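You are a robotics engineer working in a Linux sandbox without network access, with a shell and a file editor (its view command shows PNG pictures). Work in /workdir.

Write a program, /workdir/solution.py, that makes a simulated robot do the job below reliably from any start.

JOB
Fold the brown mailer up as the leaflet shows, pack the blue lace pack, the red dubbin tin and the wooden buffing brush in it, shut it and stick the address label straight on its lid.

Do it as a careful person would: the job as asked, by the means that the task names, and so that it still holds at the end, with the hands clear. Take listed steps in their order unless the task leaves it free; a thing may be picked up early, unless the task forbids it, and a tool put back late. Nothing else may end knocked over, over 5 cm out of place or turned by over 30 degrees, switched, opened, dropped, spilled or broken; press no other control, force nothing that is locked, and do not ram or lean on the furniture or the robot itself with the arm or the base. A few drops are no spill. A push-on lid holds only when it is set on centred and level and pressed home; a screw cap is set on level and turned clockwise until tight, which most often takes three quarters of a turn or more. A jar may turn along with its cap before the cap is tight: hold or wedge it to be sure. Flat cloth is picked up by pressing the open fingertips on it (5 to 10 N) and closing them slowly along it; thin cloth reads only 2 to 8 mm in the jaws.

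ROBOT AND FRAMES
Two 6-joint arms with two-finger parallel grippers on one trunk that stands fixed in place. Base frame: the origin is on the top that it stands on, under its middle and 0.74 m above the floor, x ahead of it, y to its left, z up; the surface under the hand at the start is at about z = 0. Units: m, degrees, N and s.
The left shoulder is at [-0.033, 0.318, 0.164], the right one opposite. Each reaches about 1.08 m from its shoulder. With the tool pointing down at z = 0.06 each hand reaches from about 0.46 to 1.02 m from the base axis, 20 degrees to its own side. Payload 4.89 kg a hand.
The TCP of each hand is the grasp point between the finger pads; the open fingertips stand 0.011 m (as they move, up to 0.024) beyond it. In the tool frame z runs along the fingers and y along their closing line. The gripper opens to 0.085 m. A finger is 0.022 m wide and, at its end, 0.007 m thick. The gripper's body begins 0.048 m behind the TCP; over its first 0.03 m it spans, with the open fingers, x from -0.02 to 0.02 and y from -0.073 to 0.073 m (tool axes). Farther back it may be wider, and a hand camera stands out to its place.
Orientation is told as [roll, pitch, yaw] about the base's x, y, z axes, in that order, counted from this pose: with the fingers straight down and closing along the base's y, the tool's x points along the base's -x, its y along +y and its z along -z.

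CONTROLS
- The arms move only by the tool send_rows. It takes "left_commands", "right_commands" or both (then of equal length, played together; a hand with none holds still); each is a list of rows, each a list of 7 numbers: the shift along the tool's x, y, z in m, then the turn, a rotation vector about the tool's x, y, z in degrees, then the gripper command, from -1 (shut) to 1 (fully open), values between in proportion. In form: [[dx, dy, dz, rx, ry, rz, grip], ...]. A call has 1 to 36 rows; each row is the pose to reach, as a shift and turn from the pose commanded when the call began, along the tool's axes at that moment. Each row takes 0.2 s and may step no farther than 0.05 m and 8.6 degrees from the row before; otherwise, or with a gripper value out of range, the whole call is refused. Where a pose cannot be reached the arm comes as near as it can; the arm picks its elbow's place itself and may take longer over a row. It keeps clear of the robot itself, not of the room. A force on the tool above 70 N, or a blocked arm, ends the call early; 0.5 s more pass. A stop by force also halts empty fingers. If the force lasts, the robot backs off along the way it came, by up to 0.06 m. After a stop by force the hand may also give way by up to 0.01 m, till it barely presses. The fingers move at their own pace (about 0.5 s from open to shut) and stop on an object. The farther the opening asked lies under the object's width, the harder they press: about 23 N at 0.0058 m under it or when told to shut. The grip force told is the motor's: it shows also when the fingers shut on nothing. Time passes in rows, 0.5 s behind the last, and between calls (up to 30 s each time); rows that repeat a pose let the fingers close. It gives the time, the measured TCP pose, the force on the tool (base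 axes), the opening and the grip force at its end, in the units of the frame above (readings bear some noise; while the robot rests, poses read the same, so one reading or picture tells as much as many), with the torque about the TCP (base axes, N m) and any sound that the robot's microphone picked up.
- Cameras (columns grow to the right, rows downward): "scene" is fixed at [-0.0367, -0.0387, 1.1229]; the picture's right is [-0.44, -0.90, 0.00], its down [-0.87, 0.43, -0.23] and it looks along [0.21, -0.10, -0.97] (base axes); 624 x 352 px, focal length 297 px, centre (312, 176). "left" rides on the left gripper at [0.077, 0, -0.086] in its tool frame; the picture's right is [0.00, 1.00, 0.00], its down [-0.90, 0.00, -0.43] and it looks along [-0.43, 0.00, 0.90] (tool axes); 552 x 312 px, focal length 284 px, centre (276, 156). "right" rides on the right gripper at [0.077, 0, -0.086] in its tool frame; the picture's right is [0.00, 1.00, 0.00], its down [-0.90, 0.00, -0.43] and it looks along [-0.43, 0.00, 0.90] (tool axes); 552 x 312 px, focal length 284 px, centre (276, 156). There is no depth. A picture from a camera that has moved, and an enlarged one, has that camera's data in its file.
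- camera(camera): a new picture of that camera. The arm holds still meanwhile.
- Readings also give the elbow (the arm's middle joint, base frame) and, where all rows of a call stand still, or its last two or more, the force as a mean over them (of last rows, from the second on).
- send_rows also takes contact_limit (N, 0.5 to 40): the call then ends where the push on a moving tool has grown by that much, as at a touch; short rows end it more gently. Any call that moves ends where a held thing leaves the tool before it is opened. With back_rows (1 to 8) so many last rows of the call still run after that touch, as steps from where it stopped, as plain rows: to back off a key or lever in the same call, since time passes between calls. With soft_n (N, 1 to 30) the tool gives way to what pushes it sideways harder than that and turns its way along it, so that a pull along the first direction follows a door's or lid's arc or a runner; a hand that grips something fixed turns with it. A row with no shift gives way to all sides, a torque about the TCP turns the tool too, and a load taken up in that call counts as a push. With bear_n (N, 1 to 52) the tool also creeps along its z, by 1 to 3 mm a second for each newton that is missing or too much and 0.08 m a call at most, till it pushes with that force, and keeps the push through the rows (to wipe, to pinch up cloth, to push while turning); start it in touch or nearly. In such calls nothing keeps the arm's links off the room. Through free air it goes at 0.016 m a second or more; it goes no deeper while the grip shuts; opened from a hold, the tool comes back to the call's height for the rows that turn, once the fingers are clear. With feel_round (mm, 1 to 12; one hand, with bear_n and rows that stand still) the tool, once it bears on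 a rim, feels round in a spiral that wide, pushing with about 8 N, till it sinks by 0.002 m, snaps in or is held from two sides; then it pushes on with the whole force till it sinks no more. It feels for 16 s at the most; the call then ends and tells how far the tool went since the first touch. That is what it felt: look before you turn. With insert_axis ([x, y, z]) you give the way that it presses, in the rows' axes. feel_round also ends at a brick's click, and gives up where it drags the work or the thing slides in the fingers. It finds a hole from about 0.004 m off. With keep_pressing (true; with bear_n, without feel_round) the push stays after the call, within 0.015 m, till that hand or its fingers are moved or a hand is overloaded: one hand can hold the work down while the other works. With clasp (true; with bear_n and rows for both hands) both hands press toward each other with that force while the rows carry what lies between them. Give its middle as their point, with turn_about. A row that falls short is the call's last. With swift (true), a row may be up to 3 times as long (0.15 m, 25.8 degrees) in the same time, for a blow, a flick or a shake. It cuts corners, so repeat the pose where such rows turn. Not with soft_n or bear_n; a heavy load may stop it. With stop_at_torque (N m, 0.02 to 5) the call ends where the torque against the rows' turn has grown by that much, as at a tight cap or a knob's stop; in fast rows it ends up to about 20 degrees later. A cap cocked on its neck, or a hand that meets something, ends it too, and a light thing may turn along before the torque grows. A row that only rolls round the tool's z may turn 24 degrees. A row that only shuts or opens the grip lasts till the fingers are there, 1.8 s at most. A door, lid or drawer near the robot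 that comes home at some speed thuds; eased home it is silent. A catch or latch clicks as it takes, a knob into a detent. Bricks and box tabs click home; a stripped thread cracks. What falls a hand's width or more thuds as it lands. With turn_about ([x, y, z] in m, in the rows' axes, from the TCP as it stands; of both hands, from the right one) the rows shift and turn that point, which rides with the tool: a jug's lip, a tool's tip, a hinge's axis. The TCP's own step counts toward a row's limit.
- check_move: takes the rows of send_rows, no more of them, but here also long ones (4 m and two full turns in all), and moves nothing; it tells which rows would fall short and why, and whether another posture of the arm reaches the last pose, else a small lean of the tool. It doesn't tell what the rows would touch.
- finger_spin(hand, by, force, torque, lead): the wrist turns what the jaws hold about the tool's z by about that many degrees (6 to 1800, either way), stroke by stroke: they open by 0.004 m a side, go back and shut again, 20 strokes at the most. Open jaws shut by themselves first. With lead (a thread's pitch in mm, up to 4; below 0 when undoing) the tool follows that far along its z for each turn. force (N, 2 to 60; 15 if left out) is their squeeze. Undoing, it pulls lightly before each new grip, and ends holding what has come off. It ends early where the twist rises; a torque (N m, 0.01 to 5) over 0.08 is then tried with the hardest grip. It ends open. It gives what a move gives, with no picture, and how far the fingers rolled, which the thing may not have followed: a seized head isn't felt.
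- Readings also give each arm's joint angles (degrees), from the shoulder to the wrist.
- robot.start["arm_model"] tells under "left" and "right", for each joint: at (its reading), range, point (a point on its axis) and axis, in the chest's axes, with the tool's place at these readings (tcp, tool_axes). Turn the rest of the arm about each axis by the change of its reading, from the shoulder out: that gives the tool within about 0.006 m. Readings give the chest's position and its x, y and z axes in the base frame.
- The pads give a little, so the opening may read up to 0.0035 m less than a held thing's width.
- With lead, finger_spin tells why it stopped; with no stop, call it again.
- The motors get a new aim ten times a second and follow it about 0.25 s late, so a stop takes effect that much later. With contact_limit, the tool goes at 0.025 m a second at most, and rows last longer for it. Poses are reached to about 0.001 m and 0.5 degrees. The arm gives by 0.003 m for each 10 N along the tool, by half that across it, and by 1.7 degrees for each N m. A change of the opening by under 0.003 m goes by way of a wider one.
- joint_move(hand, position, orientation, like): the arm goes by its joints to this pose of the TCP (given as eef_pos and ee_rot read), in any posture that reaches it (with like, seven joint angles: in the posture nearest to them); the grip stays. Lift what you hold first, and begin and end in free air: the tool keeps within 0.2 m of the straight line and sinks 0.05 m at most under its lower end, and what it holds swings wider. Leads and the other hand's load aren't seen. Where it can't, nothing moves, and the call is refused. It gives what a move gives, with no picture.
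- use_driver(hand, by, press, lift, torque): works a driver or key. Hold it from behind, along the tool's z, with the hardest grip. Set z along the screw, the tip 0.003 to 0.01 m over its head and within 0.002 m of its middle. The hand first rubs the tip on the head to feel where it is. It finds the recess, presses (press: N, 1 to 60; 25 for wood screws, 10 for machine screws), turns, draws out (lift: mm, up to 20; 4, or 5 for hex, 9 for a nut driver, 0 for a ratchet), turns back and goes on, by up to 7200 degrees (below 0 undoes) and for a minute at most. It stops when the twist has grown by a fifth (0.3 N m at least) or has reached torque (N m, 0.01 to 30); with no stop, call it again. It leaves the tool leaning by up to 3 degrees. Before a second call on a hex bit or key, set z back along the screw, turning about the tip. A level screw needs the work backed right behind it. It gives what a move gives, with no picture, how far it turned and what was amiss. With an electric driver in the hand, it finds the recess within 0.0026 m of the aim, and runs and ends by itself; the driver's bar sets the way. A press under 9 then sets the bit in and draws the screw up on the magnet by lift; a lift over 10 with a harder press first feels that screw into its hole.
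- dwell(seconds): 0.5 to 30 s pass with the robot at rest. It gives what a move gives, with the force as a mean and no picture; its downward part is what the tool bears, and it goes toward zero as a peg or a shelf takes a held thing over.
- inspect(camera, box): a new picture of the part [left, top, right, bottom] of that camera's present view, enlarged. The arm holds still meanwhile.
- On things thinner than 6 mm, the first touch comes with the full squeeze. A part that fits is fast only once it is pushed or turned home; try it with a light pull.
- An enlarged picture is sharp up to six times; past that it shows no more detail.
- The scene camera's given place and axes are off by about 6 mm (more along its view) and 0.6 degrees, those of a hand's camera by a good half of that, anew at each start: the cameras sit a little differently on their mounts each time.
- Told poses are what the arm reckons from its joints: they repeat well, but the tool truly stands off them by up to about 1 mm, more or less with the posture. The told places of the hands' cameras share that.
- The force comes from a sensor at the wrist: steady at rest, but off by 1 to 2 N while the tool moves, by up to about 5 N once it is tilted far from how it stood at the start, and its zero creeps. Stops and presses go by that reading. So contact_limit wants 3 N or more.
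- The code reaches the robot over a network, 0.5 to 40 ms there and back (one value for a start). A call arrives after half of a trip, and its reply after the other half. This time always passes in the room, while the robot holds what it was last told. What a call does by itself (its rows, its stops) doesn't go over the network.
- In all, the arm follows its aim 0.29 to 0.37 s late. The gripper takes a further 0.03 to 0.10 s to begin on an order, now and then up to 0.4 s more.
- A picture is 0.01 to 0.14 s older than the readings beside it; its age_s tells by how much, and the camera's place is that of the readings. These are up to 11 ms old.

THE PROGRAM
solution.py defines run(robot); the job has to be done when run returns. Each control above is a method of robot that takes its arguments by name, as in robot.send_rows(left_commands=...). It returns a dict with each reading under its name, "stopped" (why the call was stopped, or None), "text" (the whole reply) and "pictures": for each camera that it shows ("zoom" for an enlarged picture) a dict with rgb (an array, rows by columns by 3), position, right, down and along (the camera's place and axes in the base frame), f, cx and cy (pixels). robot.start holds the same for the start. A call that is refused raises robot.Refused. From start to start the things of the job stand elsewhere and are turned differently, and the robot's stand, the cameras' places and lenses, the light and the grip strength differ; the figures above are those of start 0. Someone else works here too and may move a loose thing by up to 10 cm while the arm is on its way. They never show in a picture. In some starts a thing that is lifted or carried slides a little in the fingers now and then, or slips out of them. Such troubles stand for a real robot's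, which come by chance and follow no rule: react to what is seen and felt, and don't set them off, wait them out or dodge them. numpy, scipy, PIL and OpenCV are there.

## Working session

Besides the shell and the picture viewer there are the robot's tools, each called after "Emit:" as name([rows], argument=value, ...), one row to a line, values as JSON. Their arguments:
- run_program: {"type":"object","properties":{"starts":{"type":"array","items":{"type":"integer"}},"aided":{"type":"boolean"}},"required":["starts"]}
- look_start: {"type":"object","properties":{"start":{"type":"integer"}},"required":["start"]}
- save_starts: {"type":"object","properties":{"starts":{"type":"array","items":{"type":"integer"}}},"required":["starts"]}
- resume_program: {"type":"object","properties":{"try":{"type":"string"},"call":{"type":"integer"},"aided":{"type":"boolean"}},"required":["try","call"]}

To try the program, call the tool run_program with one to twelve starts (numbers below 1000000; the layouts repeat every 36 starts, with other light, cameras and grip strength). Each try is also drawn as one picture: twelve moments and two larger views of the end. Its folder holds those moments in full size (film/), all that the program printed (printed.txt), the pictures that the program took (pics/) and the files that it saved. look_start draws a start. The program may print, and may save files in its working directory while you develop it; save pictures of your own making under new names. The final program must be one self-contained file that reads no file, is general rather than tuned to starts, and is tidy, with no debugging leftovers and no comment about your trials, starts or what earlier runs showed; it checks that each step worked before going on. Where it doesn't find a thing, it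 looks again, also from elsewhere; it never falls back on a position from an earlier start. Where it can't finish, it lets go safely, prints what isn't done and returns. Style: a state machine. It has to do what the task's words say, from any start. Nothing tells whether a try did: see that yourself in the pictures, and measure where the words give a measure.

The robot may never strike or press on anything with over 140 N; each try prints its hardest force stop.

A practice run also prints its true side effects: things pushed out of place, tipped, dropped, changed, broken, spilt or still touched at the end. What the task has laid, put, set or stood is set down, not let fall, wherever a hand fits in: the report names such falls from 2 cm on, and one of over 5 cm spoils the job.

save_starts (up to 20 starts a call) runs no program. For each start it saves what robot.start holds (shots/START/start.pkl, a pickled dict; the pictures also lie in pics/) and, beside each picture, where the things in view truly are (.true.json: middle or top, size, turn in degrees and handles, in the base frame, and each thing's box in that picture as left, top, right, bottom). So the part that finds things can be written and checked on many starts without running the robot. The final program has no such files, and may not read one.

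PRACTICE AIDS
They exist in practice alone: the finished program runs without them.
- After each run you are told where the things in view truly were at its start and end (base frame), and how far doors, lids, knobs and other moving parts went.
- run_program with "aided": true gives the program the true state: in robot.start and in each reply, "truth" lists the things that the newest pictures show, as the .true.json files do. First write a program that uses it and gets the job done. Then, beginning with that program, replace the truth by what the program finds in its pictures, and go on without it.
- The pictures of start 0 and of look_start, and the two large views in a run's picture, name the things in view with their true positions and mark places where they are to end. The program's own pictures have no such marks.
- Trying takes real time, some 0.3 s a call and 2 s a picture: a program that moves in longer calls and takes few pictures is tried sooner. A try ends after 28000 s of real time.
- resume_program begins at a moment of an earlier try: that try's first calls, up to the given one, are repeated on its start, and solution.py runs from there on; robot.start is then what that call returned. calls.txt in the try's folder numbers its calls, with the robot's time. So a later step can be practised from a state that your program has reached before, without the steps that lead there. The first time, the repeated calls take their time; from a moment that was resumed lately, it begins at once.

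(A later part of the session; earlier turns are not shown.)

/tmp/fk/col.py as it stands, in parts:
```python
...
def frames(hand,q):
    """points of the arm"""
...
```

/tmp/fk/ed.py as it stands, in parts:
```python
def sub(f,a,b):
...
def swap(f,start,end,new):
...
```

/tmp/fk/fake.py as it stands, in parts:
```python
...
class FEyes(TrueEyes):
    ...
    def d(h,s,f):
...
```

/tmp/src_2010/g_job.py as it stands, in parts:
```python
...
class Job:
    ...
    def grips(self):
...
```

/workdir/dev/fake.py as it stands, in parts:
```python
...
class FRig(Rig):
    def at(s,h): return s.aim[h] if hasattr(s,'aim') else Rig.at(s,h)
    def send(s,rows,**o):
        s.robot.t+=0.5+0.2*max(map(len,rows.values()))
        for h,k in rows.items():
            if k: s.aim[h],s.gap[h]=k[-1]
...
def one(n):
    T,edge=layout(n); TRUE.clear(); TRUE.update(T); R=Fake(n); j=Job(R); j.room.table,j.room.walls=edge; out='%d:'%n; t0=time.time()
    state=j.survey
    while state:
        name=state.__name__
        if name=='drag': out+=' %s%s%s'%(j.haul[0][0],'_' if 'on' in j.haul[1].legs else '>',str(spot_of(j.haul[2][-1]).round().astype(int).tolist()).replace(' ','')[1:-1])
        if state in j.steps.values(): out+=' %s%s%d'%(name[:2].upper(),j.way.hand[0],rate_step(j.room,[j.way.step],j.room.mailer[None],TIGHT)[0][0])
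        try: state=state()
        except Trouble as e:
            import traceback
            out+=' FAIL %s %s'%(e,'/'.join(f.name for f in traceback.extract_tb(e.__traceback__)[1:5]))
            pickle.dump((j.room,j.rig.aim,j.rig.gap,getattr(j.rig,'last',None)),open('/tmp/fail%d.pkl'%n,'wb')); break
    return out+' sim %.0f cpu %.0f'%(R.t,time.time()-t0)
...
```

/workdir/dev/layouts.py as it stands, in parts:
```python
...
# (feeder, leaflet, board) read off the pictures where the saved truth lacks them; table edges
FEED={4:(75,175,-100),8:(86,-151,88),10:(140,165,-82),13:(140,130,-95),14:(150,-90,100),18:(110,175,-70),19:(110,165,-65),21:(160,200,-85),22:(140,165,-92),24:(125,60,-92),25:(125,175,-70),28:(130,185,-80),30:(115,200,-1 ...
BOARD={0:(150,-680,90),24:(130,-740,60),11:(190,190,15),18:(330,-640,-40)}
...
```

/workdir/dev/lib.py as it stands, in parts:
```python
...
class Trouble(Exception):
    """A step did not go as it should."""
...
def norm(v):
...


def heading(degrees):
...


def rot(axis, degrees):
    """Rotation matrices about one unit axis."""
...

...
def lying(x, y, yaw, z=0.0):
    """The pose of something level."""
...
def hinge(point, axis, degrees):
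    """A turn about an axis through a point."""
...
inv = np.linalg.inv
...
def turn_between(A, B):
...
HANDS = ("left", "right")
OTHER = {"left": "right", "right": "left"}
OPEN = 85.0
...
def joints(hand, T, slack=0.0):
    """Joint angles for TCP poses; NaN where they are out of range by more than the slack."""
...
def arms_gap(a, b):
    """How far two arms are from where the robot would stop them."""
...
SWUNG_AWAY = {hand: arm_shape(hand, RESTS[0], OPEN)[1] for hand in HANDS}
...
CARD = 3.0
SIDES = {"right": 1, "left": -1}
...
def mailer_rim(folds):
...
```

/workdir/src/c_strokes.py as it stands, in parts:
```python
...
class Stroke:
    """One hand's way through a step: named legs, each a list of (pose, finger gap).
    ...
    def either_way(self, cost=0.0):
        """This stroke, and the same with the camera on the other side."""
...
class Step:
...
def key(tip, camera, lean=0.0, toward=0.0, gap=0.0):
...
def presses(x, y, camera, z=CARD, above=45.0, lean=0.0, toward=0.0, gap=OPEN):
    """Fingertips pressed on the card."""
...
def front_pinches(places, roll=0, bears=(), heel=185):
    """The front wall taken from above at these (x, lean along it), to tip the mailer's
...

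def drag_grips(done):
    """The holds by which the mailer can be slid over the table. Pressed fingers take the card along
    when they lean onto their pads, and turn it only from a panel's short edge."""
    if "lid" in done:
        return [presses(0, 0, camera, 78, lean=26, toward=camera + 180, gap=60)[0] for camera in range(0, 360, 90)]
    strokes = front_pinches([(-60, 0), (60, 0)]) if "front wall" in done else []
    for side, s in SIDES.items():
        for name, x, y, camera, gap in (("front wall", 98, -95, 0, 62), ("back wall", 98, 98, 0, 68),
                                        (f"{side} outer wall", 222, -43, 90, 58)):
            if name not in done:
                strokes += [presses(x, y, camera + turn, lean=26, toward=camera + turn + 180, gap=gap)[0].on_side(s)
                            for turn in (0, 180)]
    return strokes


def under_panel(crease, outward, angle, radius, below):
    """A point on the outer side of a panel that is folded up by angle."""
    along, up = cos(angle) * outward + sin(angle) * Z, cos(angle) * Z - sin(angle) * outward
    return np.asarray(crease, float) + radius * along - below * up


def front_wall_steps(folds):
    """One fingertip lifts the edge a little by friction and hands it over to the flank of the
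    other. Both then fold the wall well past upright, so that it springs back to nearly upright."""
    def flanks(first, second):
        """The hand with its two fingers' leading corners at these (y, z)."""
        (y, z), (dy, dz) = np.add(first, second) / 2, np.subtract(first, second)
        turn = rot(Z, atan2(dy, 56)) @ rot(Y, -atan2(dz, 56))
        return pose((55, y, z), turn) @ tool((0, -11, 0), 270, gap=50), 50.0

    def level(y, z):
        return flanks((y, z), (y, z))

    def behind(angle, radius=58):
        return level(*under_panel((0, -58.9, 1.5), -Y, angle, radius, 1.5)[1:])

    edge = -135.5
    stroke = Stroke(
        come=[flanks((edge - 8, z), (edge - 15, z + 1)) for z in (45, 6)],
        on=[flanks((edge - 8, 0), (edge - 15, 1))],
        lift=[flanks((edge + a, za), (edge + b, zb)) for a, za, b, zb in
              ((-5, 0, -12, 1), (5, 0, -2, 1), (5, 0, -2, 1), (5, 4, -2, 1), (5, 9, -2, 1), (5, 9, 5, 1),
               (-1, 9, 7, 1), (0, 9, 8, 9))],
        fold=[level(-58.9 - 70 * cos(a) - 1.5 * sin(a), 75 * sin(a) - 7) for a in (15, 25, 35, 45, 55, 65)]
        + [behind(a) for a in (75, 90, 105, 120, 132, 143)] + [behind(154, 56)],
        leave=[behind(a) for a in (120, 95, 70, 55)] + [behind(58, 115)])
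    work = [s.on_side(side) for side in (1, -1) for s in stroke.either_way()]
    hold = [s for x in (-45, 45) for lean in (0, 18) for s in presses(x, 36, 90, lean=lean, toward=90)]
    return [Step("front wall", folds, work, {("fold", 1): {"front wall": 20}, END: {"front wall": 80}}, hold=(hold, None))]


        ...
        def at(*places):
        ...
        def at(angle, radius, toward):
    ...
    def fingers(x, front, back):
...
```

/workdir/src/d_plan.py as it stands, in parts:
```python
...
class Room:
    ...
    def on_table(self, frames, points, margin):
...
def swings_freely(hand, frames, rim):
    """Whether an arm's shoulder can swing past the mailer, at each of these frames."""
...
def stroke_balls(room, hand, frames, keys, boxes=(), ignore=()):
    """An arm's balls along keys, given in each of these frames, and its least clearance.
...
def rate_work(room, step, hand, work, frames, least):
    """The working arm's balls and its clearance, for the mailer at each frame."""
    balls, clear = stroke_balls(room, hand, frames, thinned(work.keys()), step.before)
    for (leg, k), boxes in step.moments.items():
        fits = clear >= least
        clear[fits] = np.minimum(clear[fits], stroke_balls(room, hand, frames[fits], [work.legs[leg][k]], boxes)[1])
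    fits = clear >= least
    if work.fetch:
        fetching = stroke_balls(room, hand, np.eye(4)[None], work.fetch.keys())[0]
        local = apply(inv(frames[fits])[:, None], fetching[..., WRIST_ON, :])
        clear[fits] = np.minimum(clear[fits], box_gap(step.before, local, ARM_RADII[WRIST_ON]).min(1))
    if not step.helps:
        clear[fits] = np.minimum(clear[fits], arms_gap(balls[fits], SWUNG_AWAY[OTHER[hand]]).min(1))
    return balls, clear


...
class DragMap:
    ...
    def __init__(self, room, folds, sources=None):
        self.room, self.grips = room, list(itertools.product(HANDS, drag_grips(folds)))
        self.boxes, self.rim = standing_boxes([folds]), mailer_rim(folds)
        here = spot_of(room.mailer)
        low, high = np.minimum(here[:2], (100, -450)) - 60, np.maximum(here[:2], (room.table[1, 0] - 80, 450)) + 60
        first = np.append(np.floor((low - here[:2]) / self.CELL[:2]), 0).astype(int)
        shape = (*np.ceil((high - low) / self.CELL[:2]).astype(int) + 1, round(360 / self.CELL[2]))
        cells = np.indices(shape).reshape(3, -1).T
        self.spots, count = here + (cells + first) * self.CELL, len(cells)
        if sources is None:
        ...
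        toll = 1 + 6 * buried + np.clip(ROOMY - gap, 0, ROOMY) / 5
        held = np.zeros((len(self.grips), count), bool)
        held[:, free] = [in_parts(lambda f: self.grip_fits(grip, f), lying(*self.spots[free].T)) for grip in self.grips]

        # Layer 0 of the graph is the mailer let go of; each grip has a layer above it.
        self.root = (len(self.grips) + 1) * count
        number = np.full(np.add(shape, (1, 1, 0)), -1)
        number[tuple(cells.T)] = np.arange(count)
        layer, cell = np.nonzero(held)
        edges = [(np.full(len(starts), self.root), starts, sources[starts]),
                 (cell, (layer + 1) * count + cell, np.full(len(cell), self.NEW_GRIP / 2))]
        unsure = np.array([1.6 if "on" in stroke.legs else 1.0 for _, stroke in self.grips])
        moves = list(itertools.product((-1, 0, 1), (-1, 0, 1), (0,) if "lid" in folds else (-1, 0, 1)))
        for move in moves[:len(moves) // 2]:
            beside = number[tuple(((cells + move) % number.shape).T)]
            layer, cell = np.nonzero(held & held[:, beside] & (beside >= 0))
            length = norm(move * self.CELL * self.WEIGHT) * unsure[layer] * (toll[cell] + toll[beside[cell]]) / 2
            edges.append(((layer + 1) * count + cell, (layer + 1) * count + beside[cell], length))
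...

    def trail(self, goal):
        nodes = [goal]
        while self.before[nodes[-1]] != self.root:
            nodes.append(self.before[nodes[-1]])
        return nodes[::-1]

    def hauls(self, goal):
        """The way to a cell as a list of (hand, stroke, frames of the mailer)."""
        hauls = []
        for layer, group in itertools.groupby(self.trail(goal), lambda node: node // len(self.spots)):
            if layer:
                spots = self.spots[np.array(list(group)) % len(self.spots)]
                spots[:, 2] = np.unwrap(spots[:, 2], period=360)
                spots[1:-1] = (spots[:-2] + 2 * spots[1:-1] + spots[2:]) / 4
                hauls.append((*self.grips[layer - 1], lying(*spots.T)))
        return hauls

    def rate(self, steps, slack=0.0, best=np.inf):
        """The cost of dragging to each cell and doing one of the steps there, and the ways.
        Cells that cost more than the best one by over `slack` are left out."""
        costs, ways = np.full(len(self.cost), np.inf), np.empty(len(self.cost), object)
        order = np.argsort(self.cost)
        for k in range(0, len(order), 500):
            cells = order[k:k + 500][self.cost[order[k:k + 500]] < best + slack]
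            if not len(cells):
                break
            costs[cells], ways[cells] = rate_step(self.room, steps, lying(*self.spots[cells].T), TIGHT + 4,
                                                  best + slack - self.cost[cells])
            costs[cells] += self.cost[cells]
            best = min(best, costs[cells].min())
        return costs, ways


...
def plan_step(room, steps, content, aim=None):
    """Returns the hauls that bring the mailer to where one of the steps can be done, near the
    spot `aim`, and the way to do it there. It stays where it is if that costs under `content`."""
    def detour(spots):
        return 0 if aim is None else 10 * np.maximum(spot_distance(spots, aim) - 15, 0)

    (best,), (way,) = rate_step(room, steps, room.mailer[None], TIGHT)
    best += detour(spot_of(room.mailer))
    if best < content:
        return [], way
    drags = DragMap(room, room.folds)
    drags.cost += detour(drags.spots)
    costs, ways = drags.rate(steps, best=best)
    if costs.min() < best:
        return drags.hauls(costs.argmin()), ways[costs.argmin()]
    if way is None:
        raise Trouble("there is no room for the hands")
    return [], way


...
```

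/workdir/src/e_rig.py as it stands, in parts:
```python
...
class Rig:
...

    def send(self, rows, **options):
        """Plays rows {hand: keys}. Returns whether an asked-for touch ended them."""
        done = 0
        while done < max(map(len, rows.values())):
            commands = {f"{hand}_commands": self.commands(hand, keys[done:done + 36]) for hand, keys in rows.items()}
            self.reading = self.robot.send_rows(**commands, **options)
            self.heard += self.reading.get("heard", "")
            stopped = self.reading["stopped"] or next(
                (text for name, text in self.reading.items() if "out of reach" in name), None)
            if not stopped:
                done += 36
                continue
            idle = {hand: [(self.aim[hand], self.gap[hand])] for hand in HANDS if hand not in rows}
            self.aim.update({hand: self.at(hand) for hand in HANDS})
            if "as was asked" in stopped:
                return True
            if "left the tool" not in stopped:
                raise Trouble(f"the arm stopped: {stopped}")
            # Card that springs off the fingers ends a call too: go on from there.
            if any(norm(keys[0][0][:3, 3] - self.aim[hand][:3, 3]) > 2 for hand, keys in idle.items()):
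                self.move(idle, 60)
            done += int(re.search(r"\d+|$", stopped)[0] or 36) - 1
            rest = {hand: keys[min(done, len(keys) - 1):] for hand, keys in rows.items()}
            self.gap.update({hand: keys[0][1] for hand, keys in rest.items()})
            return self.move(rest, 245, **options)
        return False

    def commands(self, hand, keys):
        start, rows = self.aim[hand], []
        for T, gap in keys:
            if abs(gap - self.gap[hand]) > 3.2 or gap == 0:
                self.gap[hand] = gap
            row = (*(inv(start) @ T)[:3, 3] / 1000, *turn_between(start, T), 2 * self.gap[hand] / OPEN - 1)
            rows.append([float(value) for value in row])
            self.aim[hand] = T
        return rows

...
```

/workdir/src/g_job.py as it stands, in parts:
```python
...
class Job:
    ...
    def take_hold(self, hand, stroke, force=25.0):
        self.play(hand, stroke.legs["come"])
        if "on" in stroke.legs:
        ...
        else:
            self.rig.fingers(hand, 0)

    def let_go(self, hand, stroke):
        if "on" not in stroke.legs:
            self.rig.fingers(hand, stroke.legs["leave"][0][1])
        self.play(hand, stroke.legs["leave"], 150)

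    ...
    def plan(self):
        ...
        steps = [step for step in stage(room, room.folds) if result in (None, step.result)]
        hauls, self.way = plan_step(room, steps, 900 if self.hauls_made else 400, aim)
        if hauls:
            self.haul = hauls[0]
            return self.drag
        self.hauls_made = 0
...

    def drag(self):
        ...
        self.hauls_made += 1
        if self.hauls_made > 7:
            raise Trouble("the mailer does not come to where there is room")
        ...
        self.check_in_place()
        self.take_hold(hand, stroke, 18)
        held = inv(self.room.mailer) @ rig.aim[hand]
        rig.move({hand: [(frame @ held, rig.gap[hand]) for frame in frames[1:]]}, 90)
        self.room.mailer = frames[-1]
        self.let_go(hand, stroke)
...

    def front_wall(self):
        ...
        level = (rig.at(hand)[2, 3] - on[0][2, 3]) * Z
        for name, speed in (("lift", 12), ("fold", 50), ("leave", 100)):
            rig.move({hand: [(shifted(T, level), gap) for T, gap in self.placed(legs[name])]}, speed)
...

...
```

```bash
cd /workdir
python - <<'E'
import sys; sys.path.insert(0,'dev')
from ed import *
swap('src/c_strokes.py','def drag_grips','def under_panel','''def edge_pushes(x, y, outward, z, rim):
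    """Shut fingers that push an edge at (x, y), and how the mailer turns then: it swings
    about a point on the far side of its middle, as far from it as its weight is spread."""
    middle = rim.mean(0) * (1, 1, 0)
    lever, spread = (x, y, 0) - middle, 0.9 * np.mean(norm(rim[rim[:, 2] < CARD] - middle) ** 2)
    turning = middle - spread * lever / (lever @ lever), int(np.sign(np.cross(heading(outward), lever)[2]))
    over, near, on, push, off = (key((x, y, z + up) + out * heading(outward), outward + 90)
                                 for out, up in ((16, 45), (16, 8), (16, 0), (6.5, 0), (16, 2)))
    stroke = Stroke(0, (x, y, 0), come=[over, near], **({} if z else {"on": [on]}), push=[push], leave=[off, over])
    return [(way, turning) for way in stroke.either_way()]


def drag_grips(done):
    """The holds by which the mailer can be moved over the table, each with the motion that it gives.
    A pinch takes it anywhere, pressed fingertips only slide it, and a push on an edge turns it."""
    rim = mailer_rim(done)
    if "lid" in done:
        return [(stroke, "slide") for camera in (0, 90) for stroke in presses(0, 0, camera, 78, gap=0.0)] + \\
            [grip for x in (-80, 80) for s in (-1, 1) for grip in edge_pushes(x, 60.5 * s, 90 * s, 50, rim)]
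    pressed = [] if "front wall" in done else [(0, -95)]
    pushed = [] if "back wall" in done else [(88, 280, 0), (-88, 280, 180), (152, 176, -37), (-152, 176, 217)]
    pressed += [] if "back wall" in done else [(0, 235)]
    for side, s in SIDES.items():
        if f"{side} outer wall" not in done:
            pressed += [(220 * s, 0)]
            pushed += [(225 * s, 54.5, 90), (225 * s, -54.5, 270)]
    return ([(stroke, "free") for stroke in front_pinches([(-60, 0), (60, 0)]) if "front wall" in done]
            + [(stroke, "slide") for x, y in pressed for stroke in presses(x, y, 90 * (x == 0), gap=0.0)]
            + [grip for place in pushed for grip in edge_pushes(*place, 0, rim)])


''')
sub('src/c_strokes.py','''    stroke = Stroke(
        come=[flanks((edge - 8, z), (edge - 15, z + 1)) for z in (45, 6)],
        on=[flanks((edge - 8, 0), (edge - 15, 1))],
''','''    stroke = Stroke(
        bears=(55, -100, 0),
        come=[level(-110, 45), level(-85, 10)],
        on=[level(-85, CARD)],
        aside=[level(-85, 10), flanks((edge - 8, 10), (edge - 15, 11)), flanks((edge - 8, 2), (edge - 15, 3))],
''')
sub('src/c_strokes.py','((-5, 0, -12, 1), (5, 0, -2, 1),','((-7, 0, -14, 1), (5, 0, -2, 1),')
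sub('src/g_job.py','(("lift", 12), ("fold", 50), ("leave", 100))','(("aside", 70), ("lift", 12), ("fold", 50), ("leave", 100))')
sub('src/d_plan.py','self.room, self.grips = room, list(itertools.product(HANDS, drag_grips(folds)))','self.room, self.grips = room, [(hand, *grip) for grip in drag_grips(folds) for hand in HANDS]')
swap('src/d_plan.py','''        layer, cell = np.nonzero(held)
''','    def trail(','''        edges = [(np.full(len(starts), self.root), starts, sources[starts])]
        for layer, ((_, _, motion), fits) in enumerate(zip(self.grips, held), 1):
            cell, fee = np.flatnonzero(fits), np.full(fits.sum(), self.NEW_GRIP / 2)
            edges += [(cell, layer * count + cell, fee), (layer * count + cell, cell, fee)]
            for move in self.moves(motion, self.spots[cell, 2]):
                beside = number[tuple(((cells[cell] + move) % number.shape).T)]
                length = norm(move * self.CELL * self.WEIGHT) * (1 if motion == "free" else 1.5) * toll[beside]
                edges.append([each[fits[beside] & (beside >= 0)]
                              for each in (layer * count + cell, layer * count + beside, length)])
        a, b, length = map(np.concatenate, zip(*edges))
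        cost, self.before = dijkstra(sparse.csr_matrix((length, (a, b)), (self.root + 1,) * 2), True, self.root, True)
        self.cost = cost[:count]

    def moves(self, motion, yaws):
        """The steps from cell to cell that a motion allows."""
        if motion in ("free", "slide"):
            moves = np.array(list(itertools.product((-1, 0, 1), (-1, 0, 1), (-1, 0, 1) if motion == "free" else (0,))))
            return moves[moves.any(1)]
        pivot, sense = motion
        before, after = (np.round(rot(Z, yaws + turn * self.CELL[2]) @ pivot / self.CELL) for turn in (0, sense))
        return [(before - after + sense * Z).astype(int)]

    def grip_fits(self, grip, frames):
        hand, stroke, _ = grip
        balls, clear = stroke_balls(self.room, hand, frames, stroke.legs["come"][-1:], self.boxes)
        fits = (clear > 12) & self.room.on_table(frames, stroke.bears, 35) & swings_freely(OTHER[hand], frames, self.rim)
        fits[fits] = arms_gap(balls[fits], SWUNG_AWAY[OTHER[hand]]).min(1) > 12
        return fits

''')
swap('src/d_plan.py','    def hauls(','    def rate(','''    def first_haul(self, goal):
        """The first part of the way to a cell, as (hand, stroke, frames of the mailer), or None."""
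        for layer, group in itertools.groupby(self.trail(goal), lambda node: node // len(self.spots)):
            if layer:
                hand, stroke, motion = self.grips[layer - 1]
                spots = self.spots[np.array(list(group)) % len(self.spots)]
                spots[:, 2] = np.unwrap(spots[:, 2], period=360)
                spots[1:-1] = (spots[:-2] + 2 * spots[1:-1] + spots[2:]) / 4
                if motion in ("free", "slide"):
                    return hand, stroke, lying(*spots[:None if motion == "free" else 10].T)
                return hand, stroke, lying(*spots[0]) @ hinge(motion[0], Z, spots[:7, 2] - spots[0, 2])
        return None

''')
sub('src/d_plan.py','''    """Returns the hauls that bring the mailer to where one of the steps can be done, near the
    spot `aim`, and the way to do it there. It stays where it is if that costs under `content`."""''','''    """Returns the next haul toward where one of the steps can be done, near the spot `aim`, and
    the way to do it there. The mailer stays where it is if that costs under `content`."""''')
sub('src/d_plan.py','return [], way','return None, way')
sub('src/d_plan.py','drags.hauls(costs','drags.first_haul(costs')
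sub('src/d_plan.py','''    for (leg, k), boxes in step.moments.items():
''','''    fits = np.flatnonzero(clear >= least)
    clear[fits[np.isnan(joints(hand, frames[fits, None] @ np.array([T for T, _ in work.keys()]))).any((1, 2))]] = -np.inf
    for (leg, k), boxes in step.moments.items():
''')
sub('src/g_job.py','''        hauls, self.way = plan_step(room, steps, 900 if self.hauls_made else 400, aim)
        if hauls:
            self.haul = hauls[0]
''','''        self.haul, self.way = plan_step(room, steps, 900 if self.hauls_made else 400, aim)
        if self.haul:
''')
sub('src/g_job.py','self.hauls_made > 7','self.hauls_made > 16')
sub('src/g_job.py','''        self.take_hold(hand, stroke, 18)
        held = inv(self.room.mailer) @ rig.aim[hand]
        rig.move({hand: [(frame @ held, rig.gap[hand]) for frame in frames[1:]]}, 90)
''','''        self.take_hold(hand, stroke, 7 if "push" in stroke.legs else 24)
        held = inv(self.room.mailer) @ rig.aim[hand]
        if "push" in stroke.legs:
            held[:2, 3] = stroke.legs["push"][0][0][:2, 3]
        rig.move({hand: [(frame @ held, 0.0) for frame in (self.room.mailer, *frames[1:])]}, 90)
''')
sub('src/g_job.py','''        else:
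            self.rig.fingers(hand, 0)
''','''        if "shut" in stroke.legs:
            self.rig.fingers(hand, 0)
''')
sub('src/g_job.py','if "on" not in stroke.legs:','if "shut" in stroke.legs:')
swap('src/e_rig.py','    def send(','    def commands(','''    def send(self, rows, **options):
        """Plays rows {hand: keys}. Returns whether an asked-for touch ended them."""
        while any(rows.values()):
            count = min(np.argmax([norm(turn_between(self.aim[hand], T)) > 165 for T, _ in keys[:36]] + [True])
                        for hand, keys in rows.items())
            commands = {f"{hand}_commands": self.commands(hand, keys[:count]) for hand, keys in rows.items()}
            self.reading = self.robot.send_rows(**commands, **options)
            self.heard += self.reading.get("heard", "")
            stopped = self.reading["stopped"] or next(
                (text for name, text in self.reading.items() if "out of reach" in name), None)
            if stopped:
                return self.go_on(stopped, rows, count, options)
            rows = {hand: keys[count:] for hand, keys in rows.items()}
        return False

    def go_on(self, stopped, rows, count, options):
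        """Deals with a call that ended early. Card that springs off the fingers ends one, and
        so does a row that falls a little short: after these the rows go on."""
        idle = {hand: [(self.aim[hand], self.gap[hand])] for hand in HANDS if hand not in rows}
        self.aim.update({hand: self.at(hand) for hand in (HANDS if self.reading["stopped"] else rows)})
        if "as was asked" in stopped:
            return True
        short = re.search(r"short by ([\\d.]+) m and ([\\d.]+)", stopped)
        if "left the tool" not in stopped and not (short and float(short[1]) < 0.011 and float(short[2]) < 5):
            raise Trouble(f"the arm stopped: {stopped}")
        if any(norm(keys[0][0][:3, 3] - self.aim[hand][:3, 3]) > 2 for hand, keys in idle.items()):
            self.move(idle, 60)
        done = int(re.search(r"\\d+|$", stopped)[0] or count) - (not short)
        rest = {hand: keys[done:] for hand, keys in rows.items()}
        self.gap.update({hand: keys[0][1] for hand, keys in rest.items() if keys})
        return self.move(rest, 245, **options)

''')
sub('dev/fake.py',"'_' if 'on' in j.haul[1].legs else '>'","'@' if 'push' in j.haul[1].legs else '_' if 'on' in j.haul[1].legs else '>'")
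sub('dev/layouts.py',"FEED={4:(75,175,-100)","FEED={4:(88,142,-108)")
E
dev/build.sh; cd dev; OMP_NUM_THREADS=1 timeout 570 python fake.py 10 23 9 1 4 19
```

```text
10: r@64,-217,-98 l_44,-317,-98 r@69,-228,-26 l@39,-244,-38 r_59,-224,-38 l@26,-233,-50 l_-14,-353,-50 r@-19,-321,-26 r_81,-261,-26 l@52,-276,-38 r_52,-236,-38 l@19,-245,-50 r_19,-345,-50 r@7,-298,-14 l_7,-318,-14 r@-2,-260,10 r_138,-260,10 FAIL the mailer does not come to where there is room drag sim 201 cpu 82
23: r@86,-191,-63 r_26,-151,-63 FRr295 l>286,-191,81 LIr237 r_326,-111,81 BAr109 l_306,-71,81 r>26,-151,-3 SIl655 r_146,-171,-3 r@128,-219,-27 r_188,-179,-27 r>248,-159,-99 l>368,281,-99 SIl202 r>368,321,-87 SIr191 PAr7 r>388,301,-75 PAr0 PAr0 WIl0 r>308,81,57 WIl0 SHr0 LAl180 SMl0 sim 644 cpu 87
9: r_298,229,-2 FRr36 r>278,129,-62 LIr24 BAl50 SIr192 l>298,149,-122 SIl192 PAl0 PAl0 PAl0 l>338,149,-86 WIl0 WIr0 SHl40 LAr98 SMl0 sim 446 cpu 52
1: r_286,226,89 FRl93 r>286,126,-55 LIl24 BAl90 r>326,126,-55 SIr192 r>306,126,-127 SIl192 PAl0 PAl0 PAl0 WIl40 r>306,186,-43 WIr0 SHl40 LAl64 SMl0 sim 466 cpu 46
4: r_44,-156,-66 FRr376 r>284,-176,90 LIr229 r_304,-96,90 BAr69 l>264,-16,90 r>424,384,102 SIl632 l_524,284,102 l@445,285,138 l>385,285,-102 SIl192 r>365,285,-90 SIr197 r>365,285,-66 PAr0 PAr0 PAr0 r>385,305,-66 WIl5 r>365,245,54 WIl0 SHl0 LAl117 SMl0 sim 596 cpu 115
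19: l_38,-279,-108 r@6,-290,-96 l_6,-230,-96 l@26,-204,-72 r_26,-184,-72 FRr580 r>286,-184,84 LIr261 r_306,-124,84 BAr216 r@283,-110,96 r_283,50,96 r>403,270,84 SIl592 r>503,250,96 l@425,259,132 l>405,239,-96 SIl208 SIr255 r>405,239,-72 PAr96 PAr0 PAr0 WIl0 r>305,59,36 WIl0 r>325,79,-12 SHr0 LAl251 SMl0 sim 622 cpu 117
```

```bash
cd /workdir; ls; wc -l src/*.py dev/*
```

```text
dev
pics
runs
shots
solution.py
src
start0
     225 src/a_geom.py
     116 src/b_mailer.py
     386 src/c_strokes.py
     418 src/d_plan.py
     167 src/e_rig.py
      64 src/f_eyes.py
     267 src/g_job.py
     103 dev/aid.py
       4 dev/build.sh
      25 dev/cal.py
      28 dev/cal2.py
      54 dev/col.py
       6 dev/d1.py
      12 dev/d2.py
      12 dev/d3.py
      36 dev/diag.py
      15 dev/drags.py
       4 dev/ed.py
      97 dev/exp.py
      14 dev/fail.py
      39 dev/fake.py
      80 dev/kin.py
      20 dev/layouts.py
    1746 dev/lib.py
       2 dev/mk.sh
       5 dev/mk_layouts.py
       6 dev/mont.py
      24 dev/ortho.py
   17289 dev/probe.pkl
   16589 dev/probe2.pkl
      32 dev/t1.py
       2 dev/t_full.py
      16 dev/t_head.py
      13 dev/t_label.py
       1 dev/t_layouts.py
      75 dev/t_rec.py
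      13 dev/why_route.py
   38005 total
```

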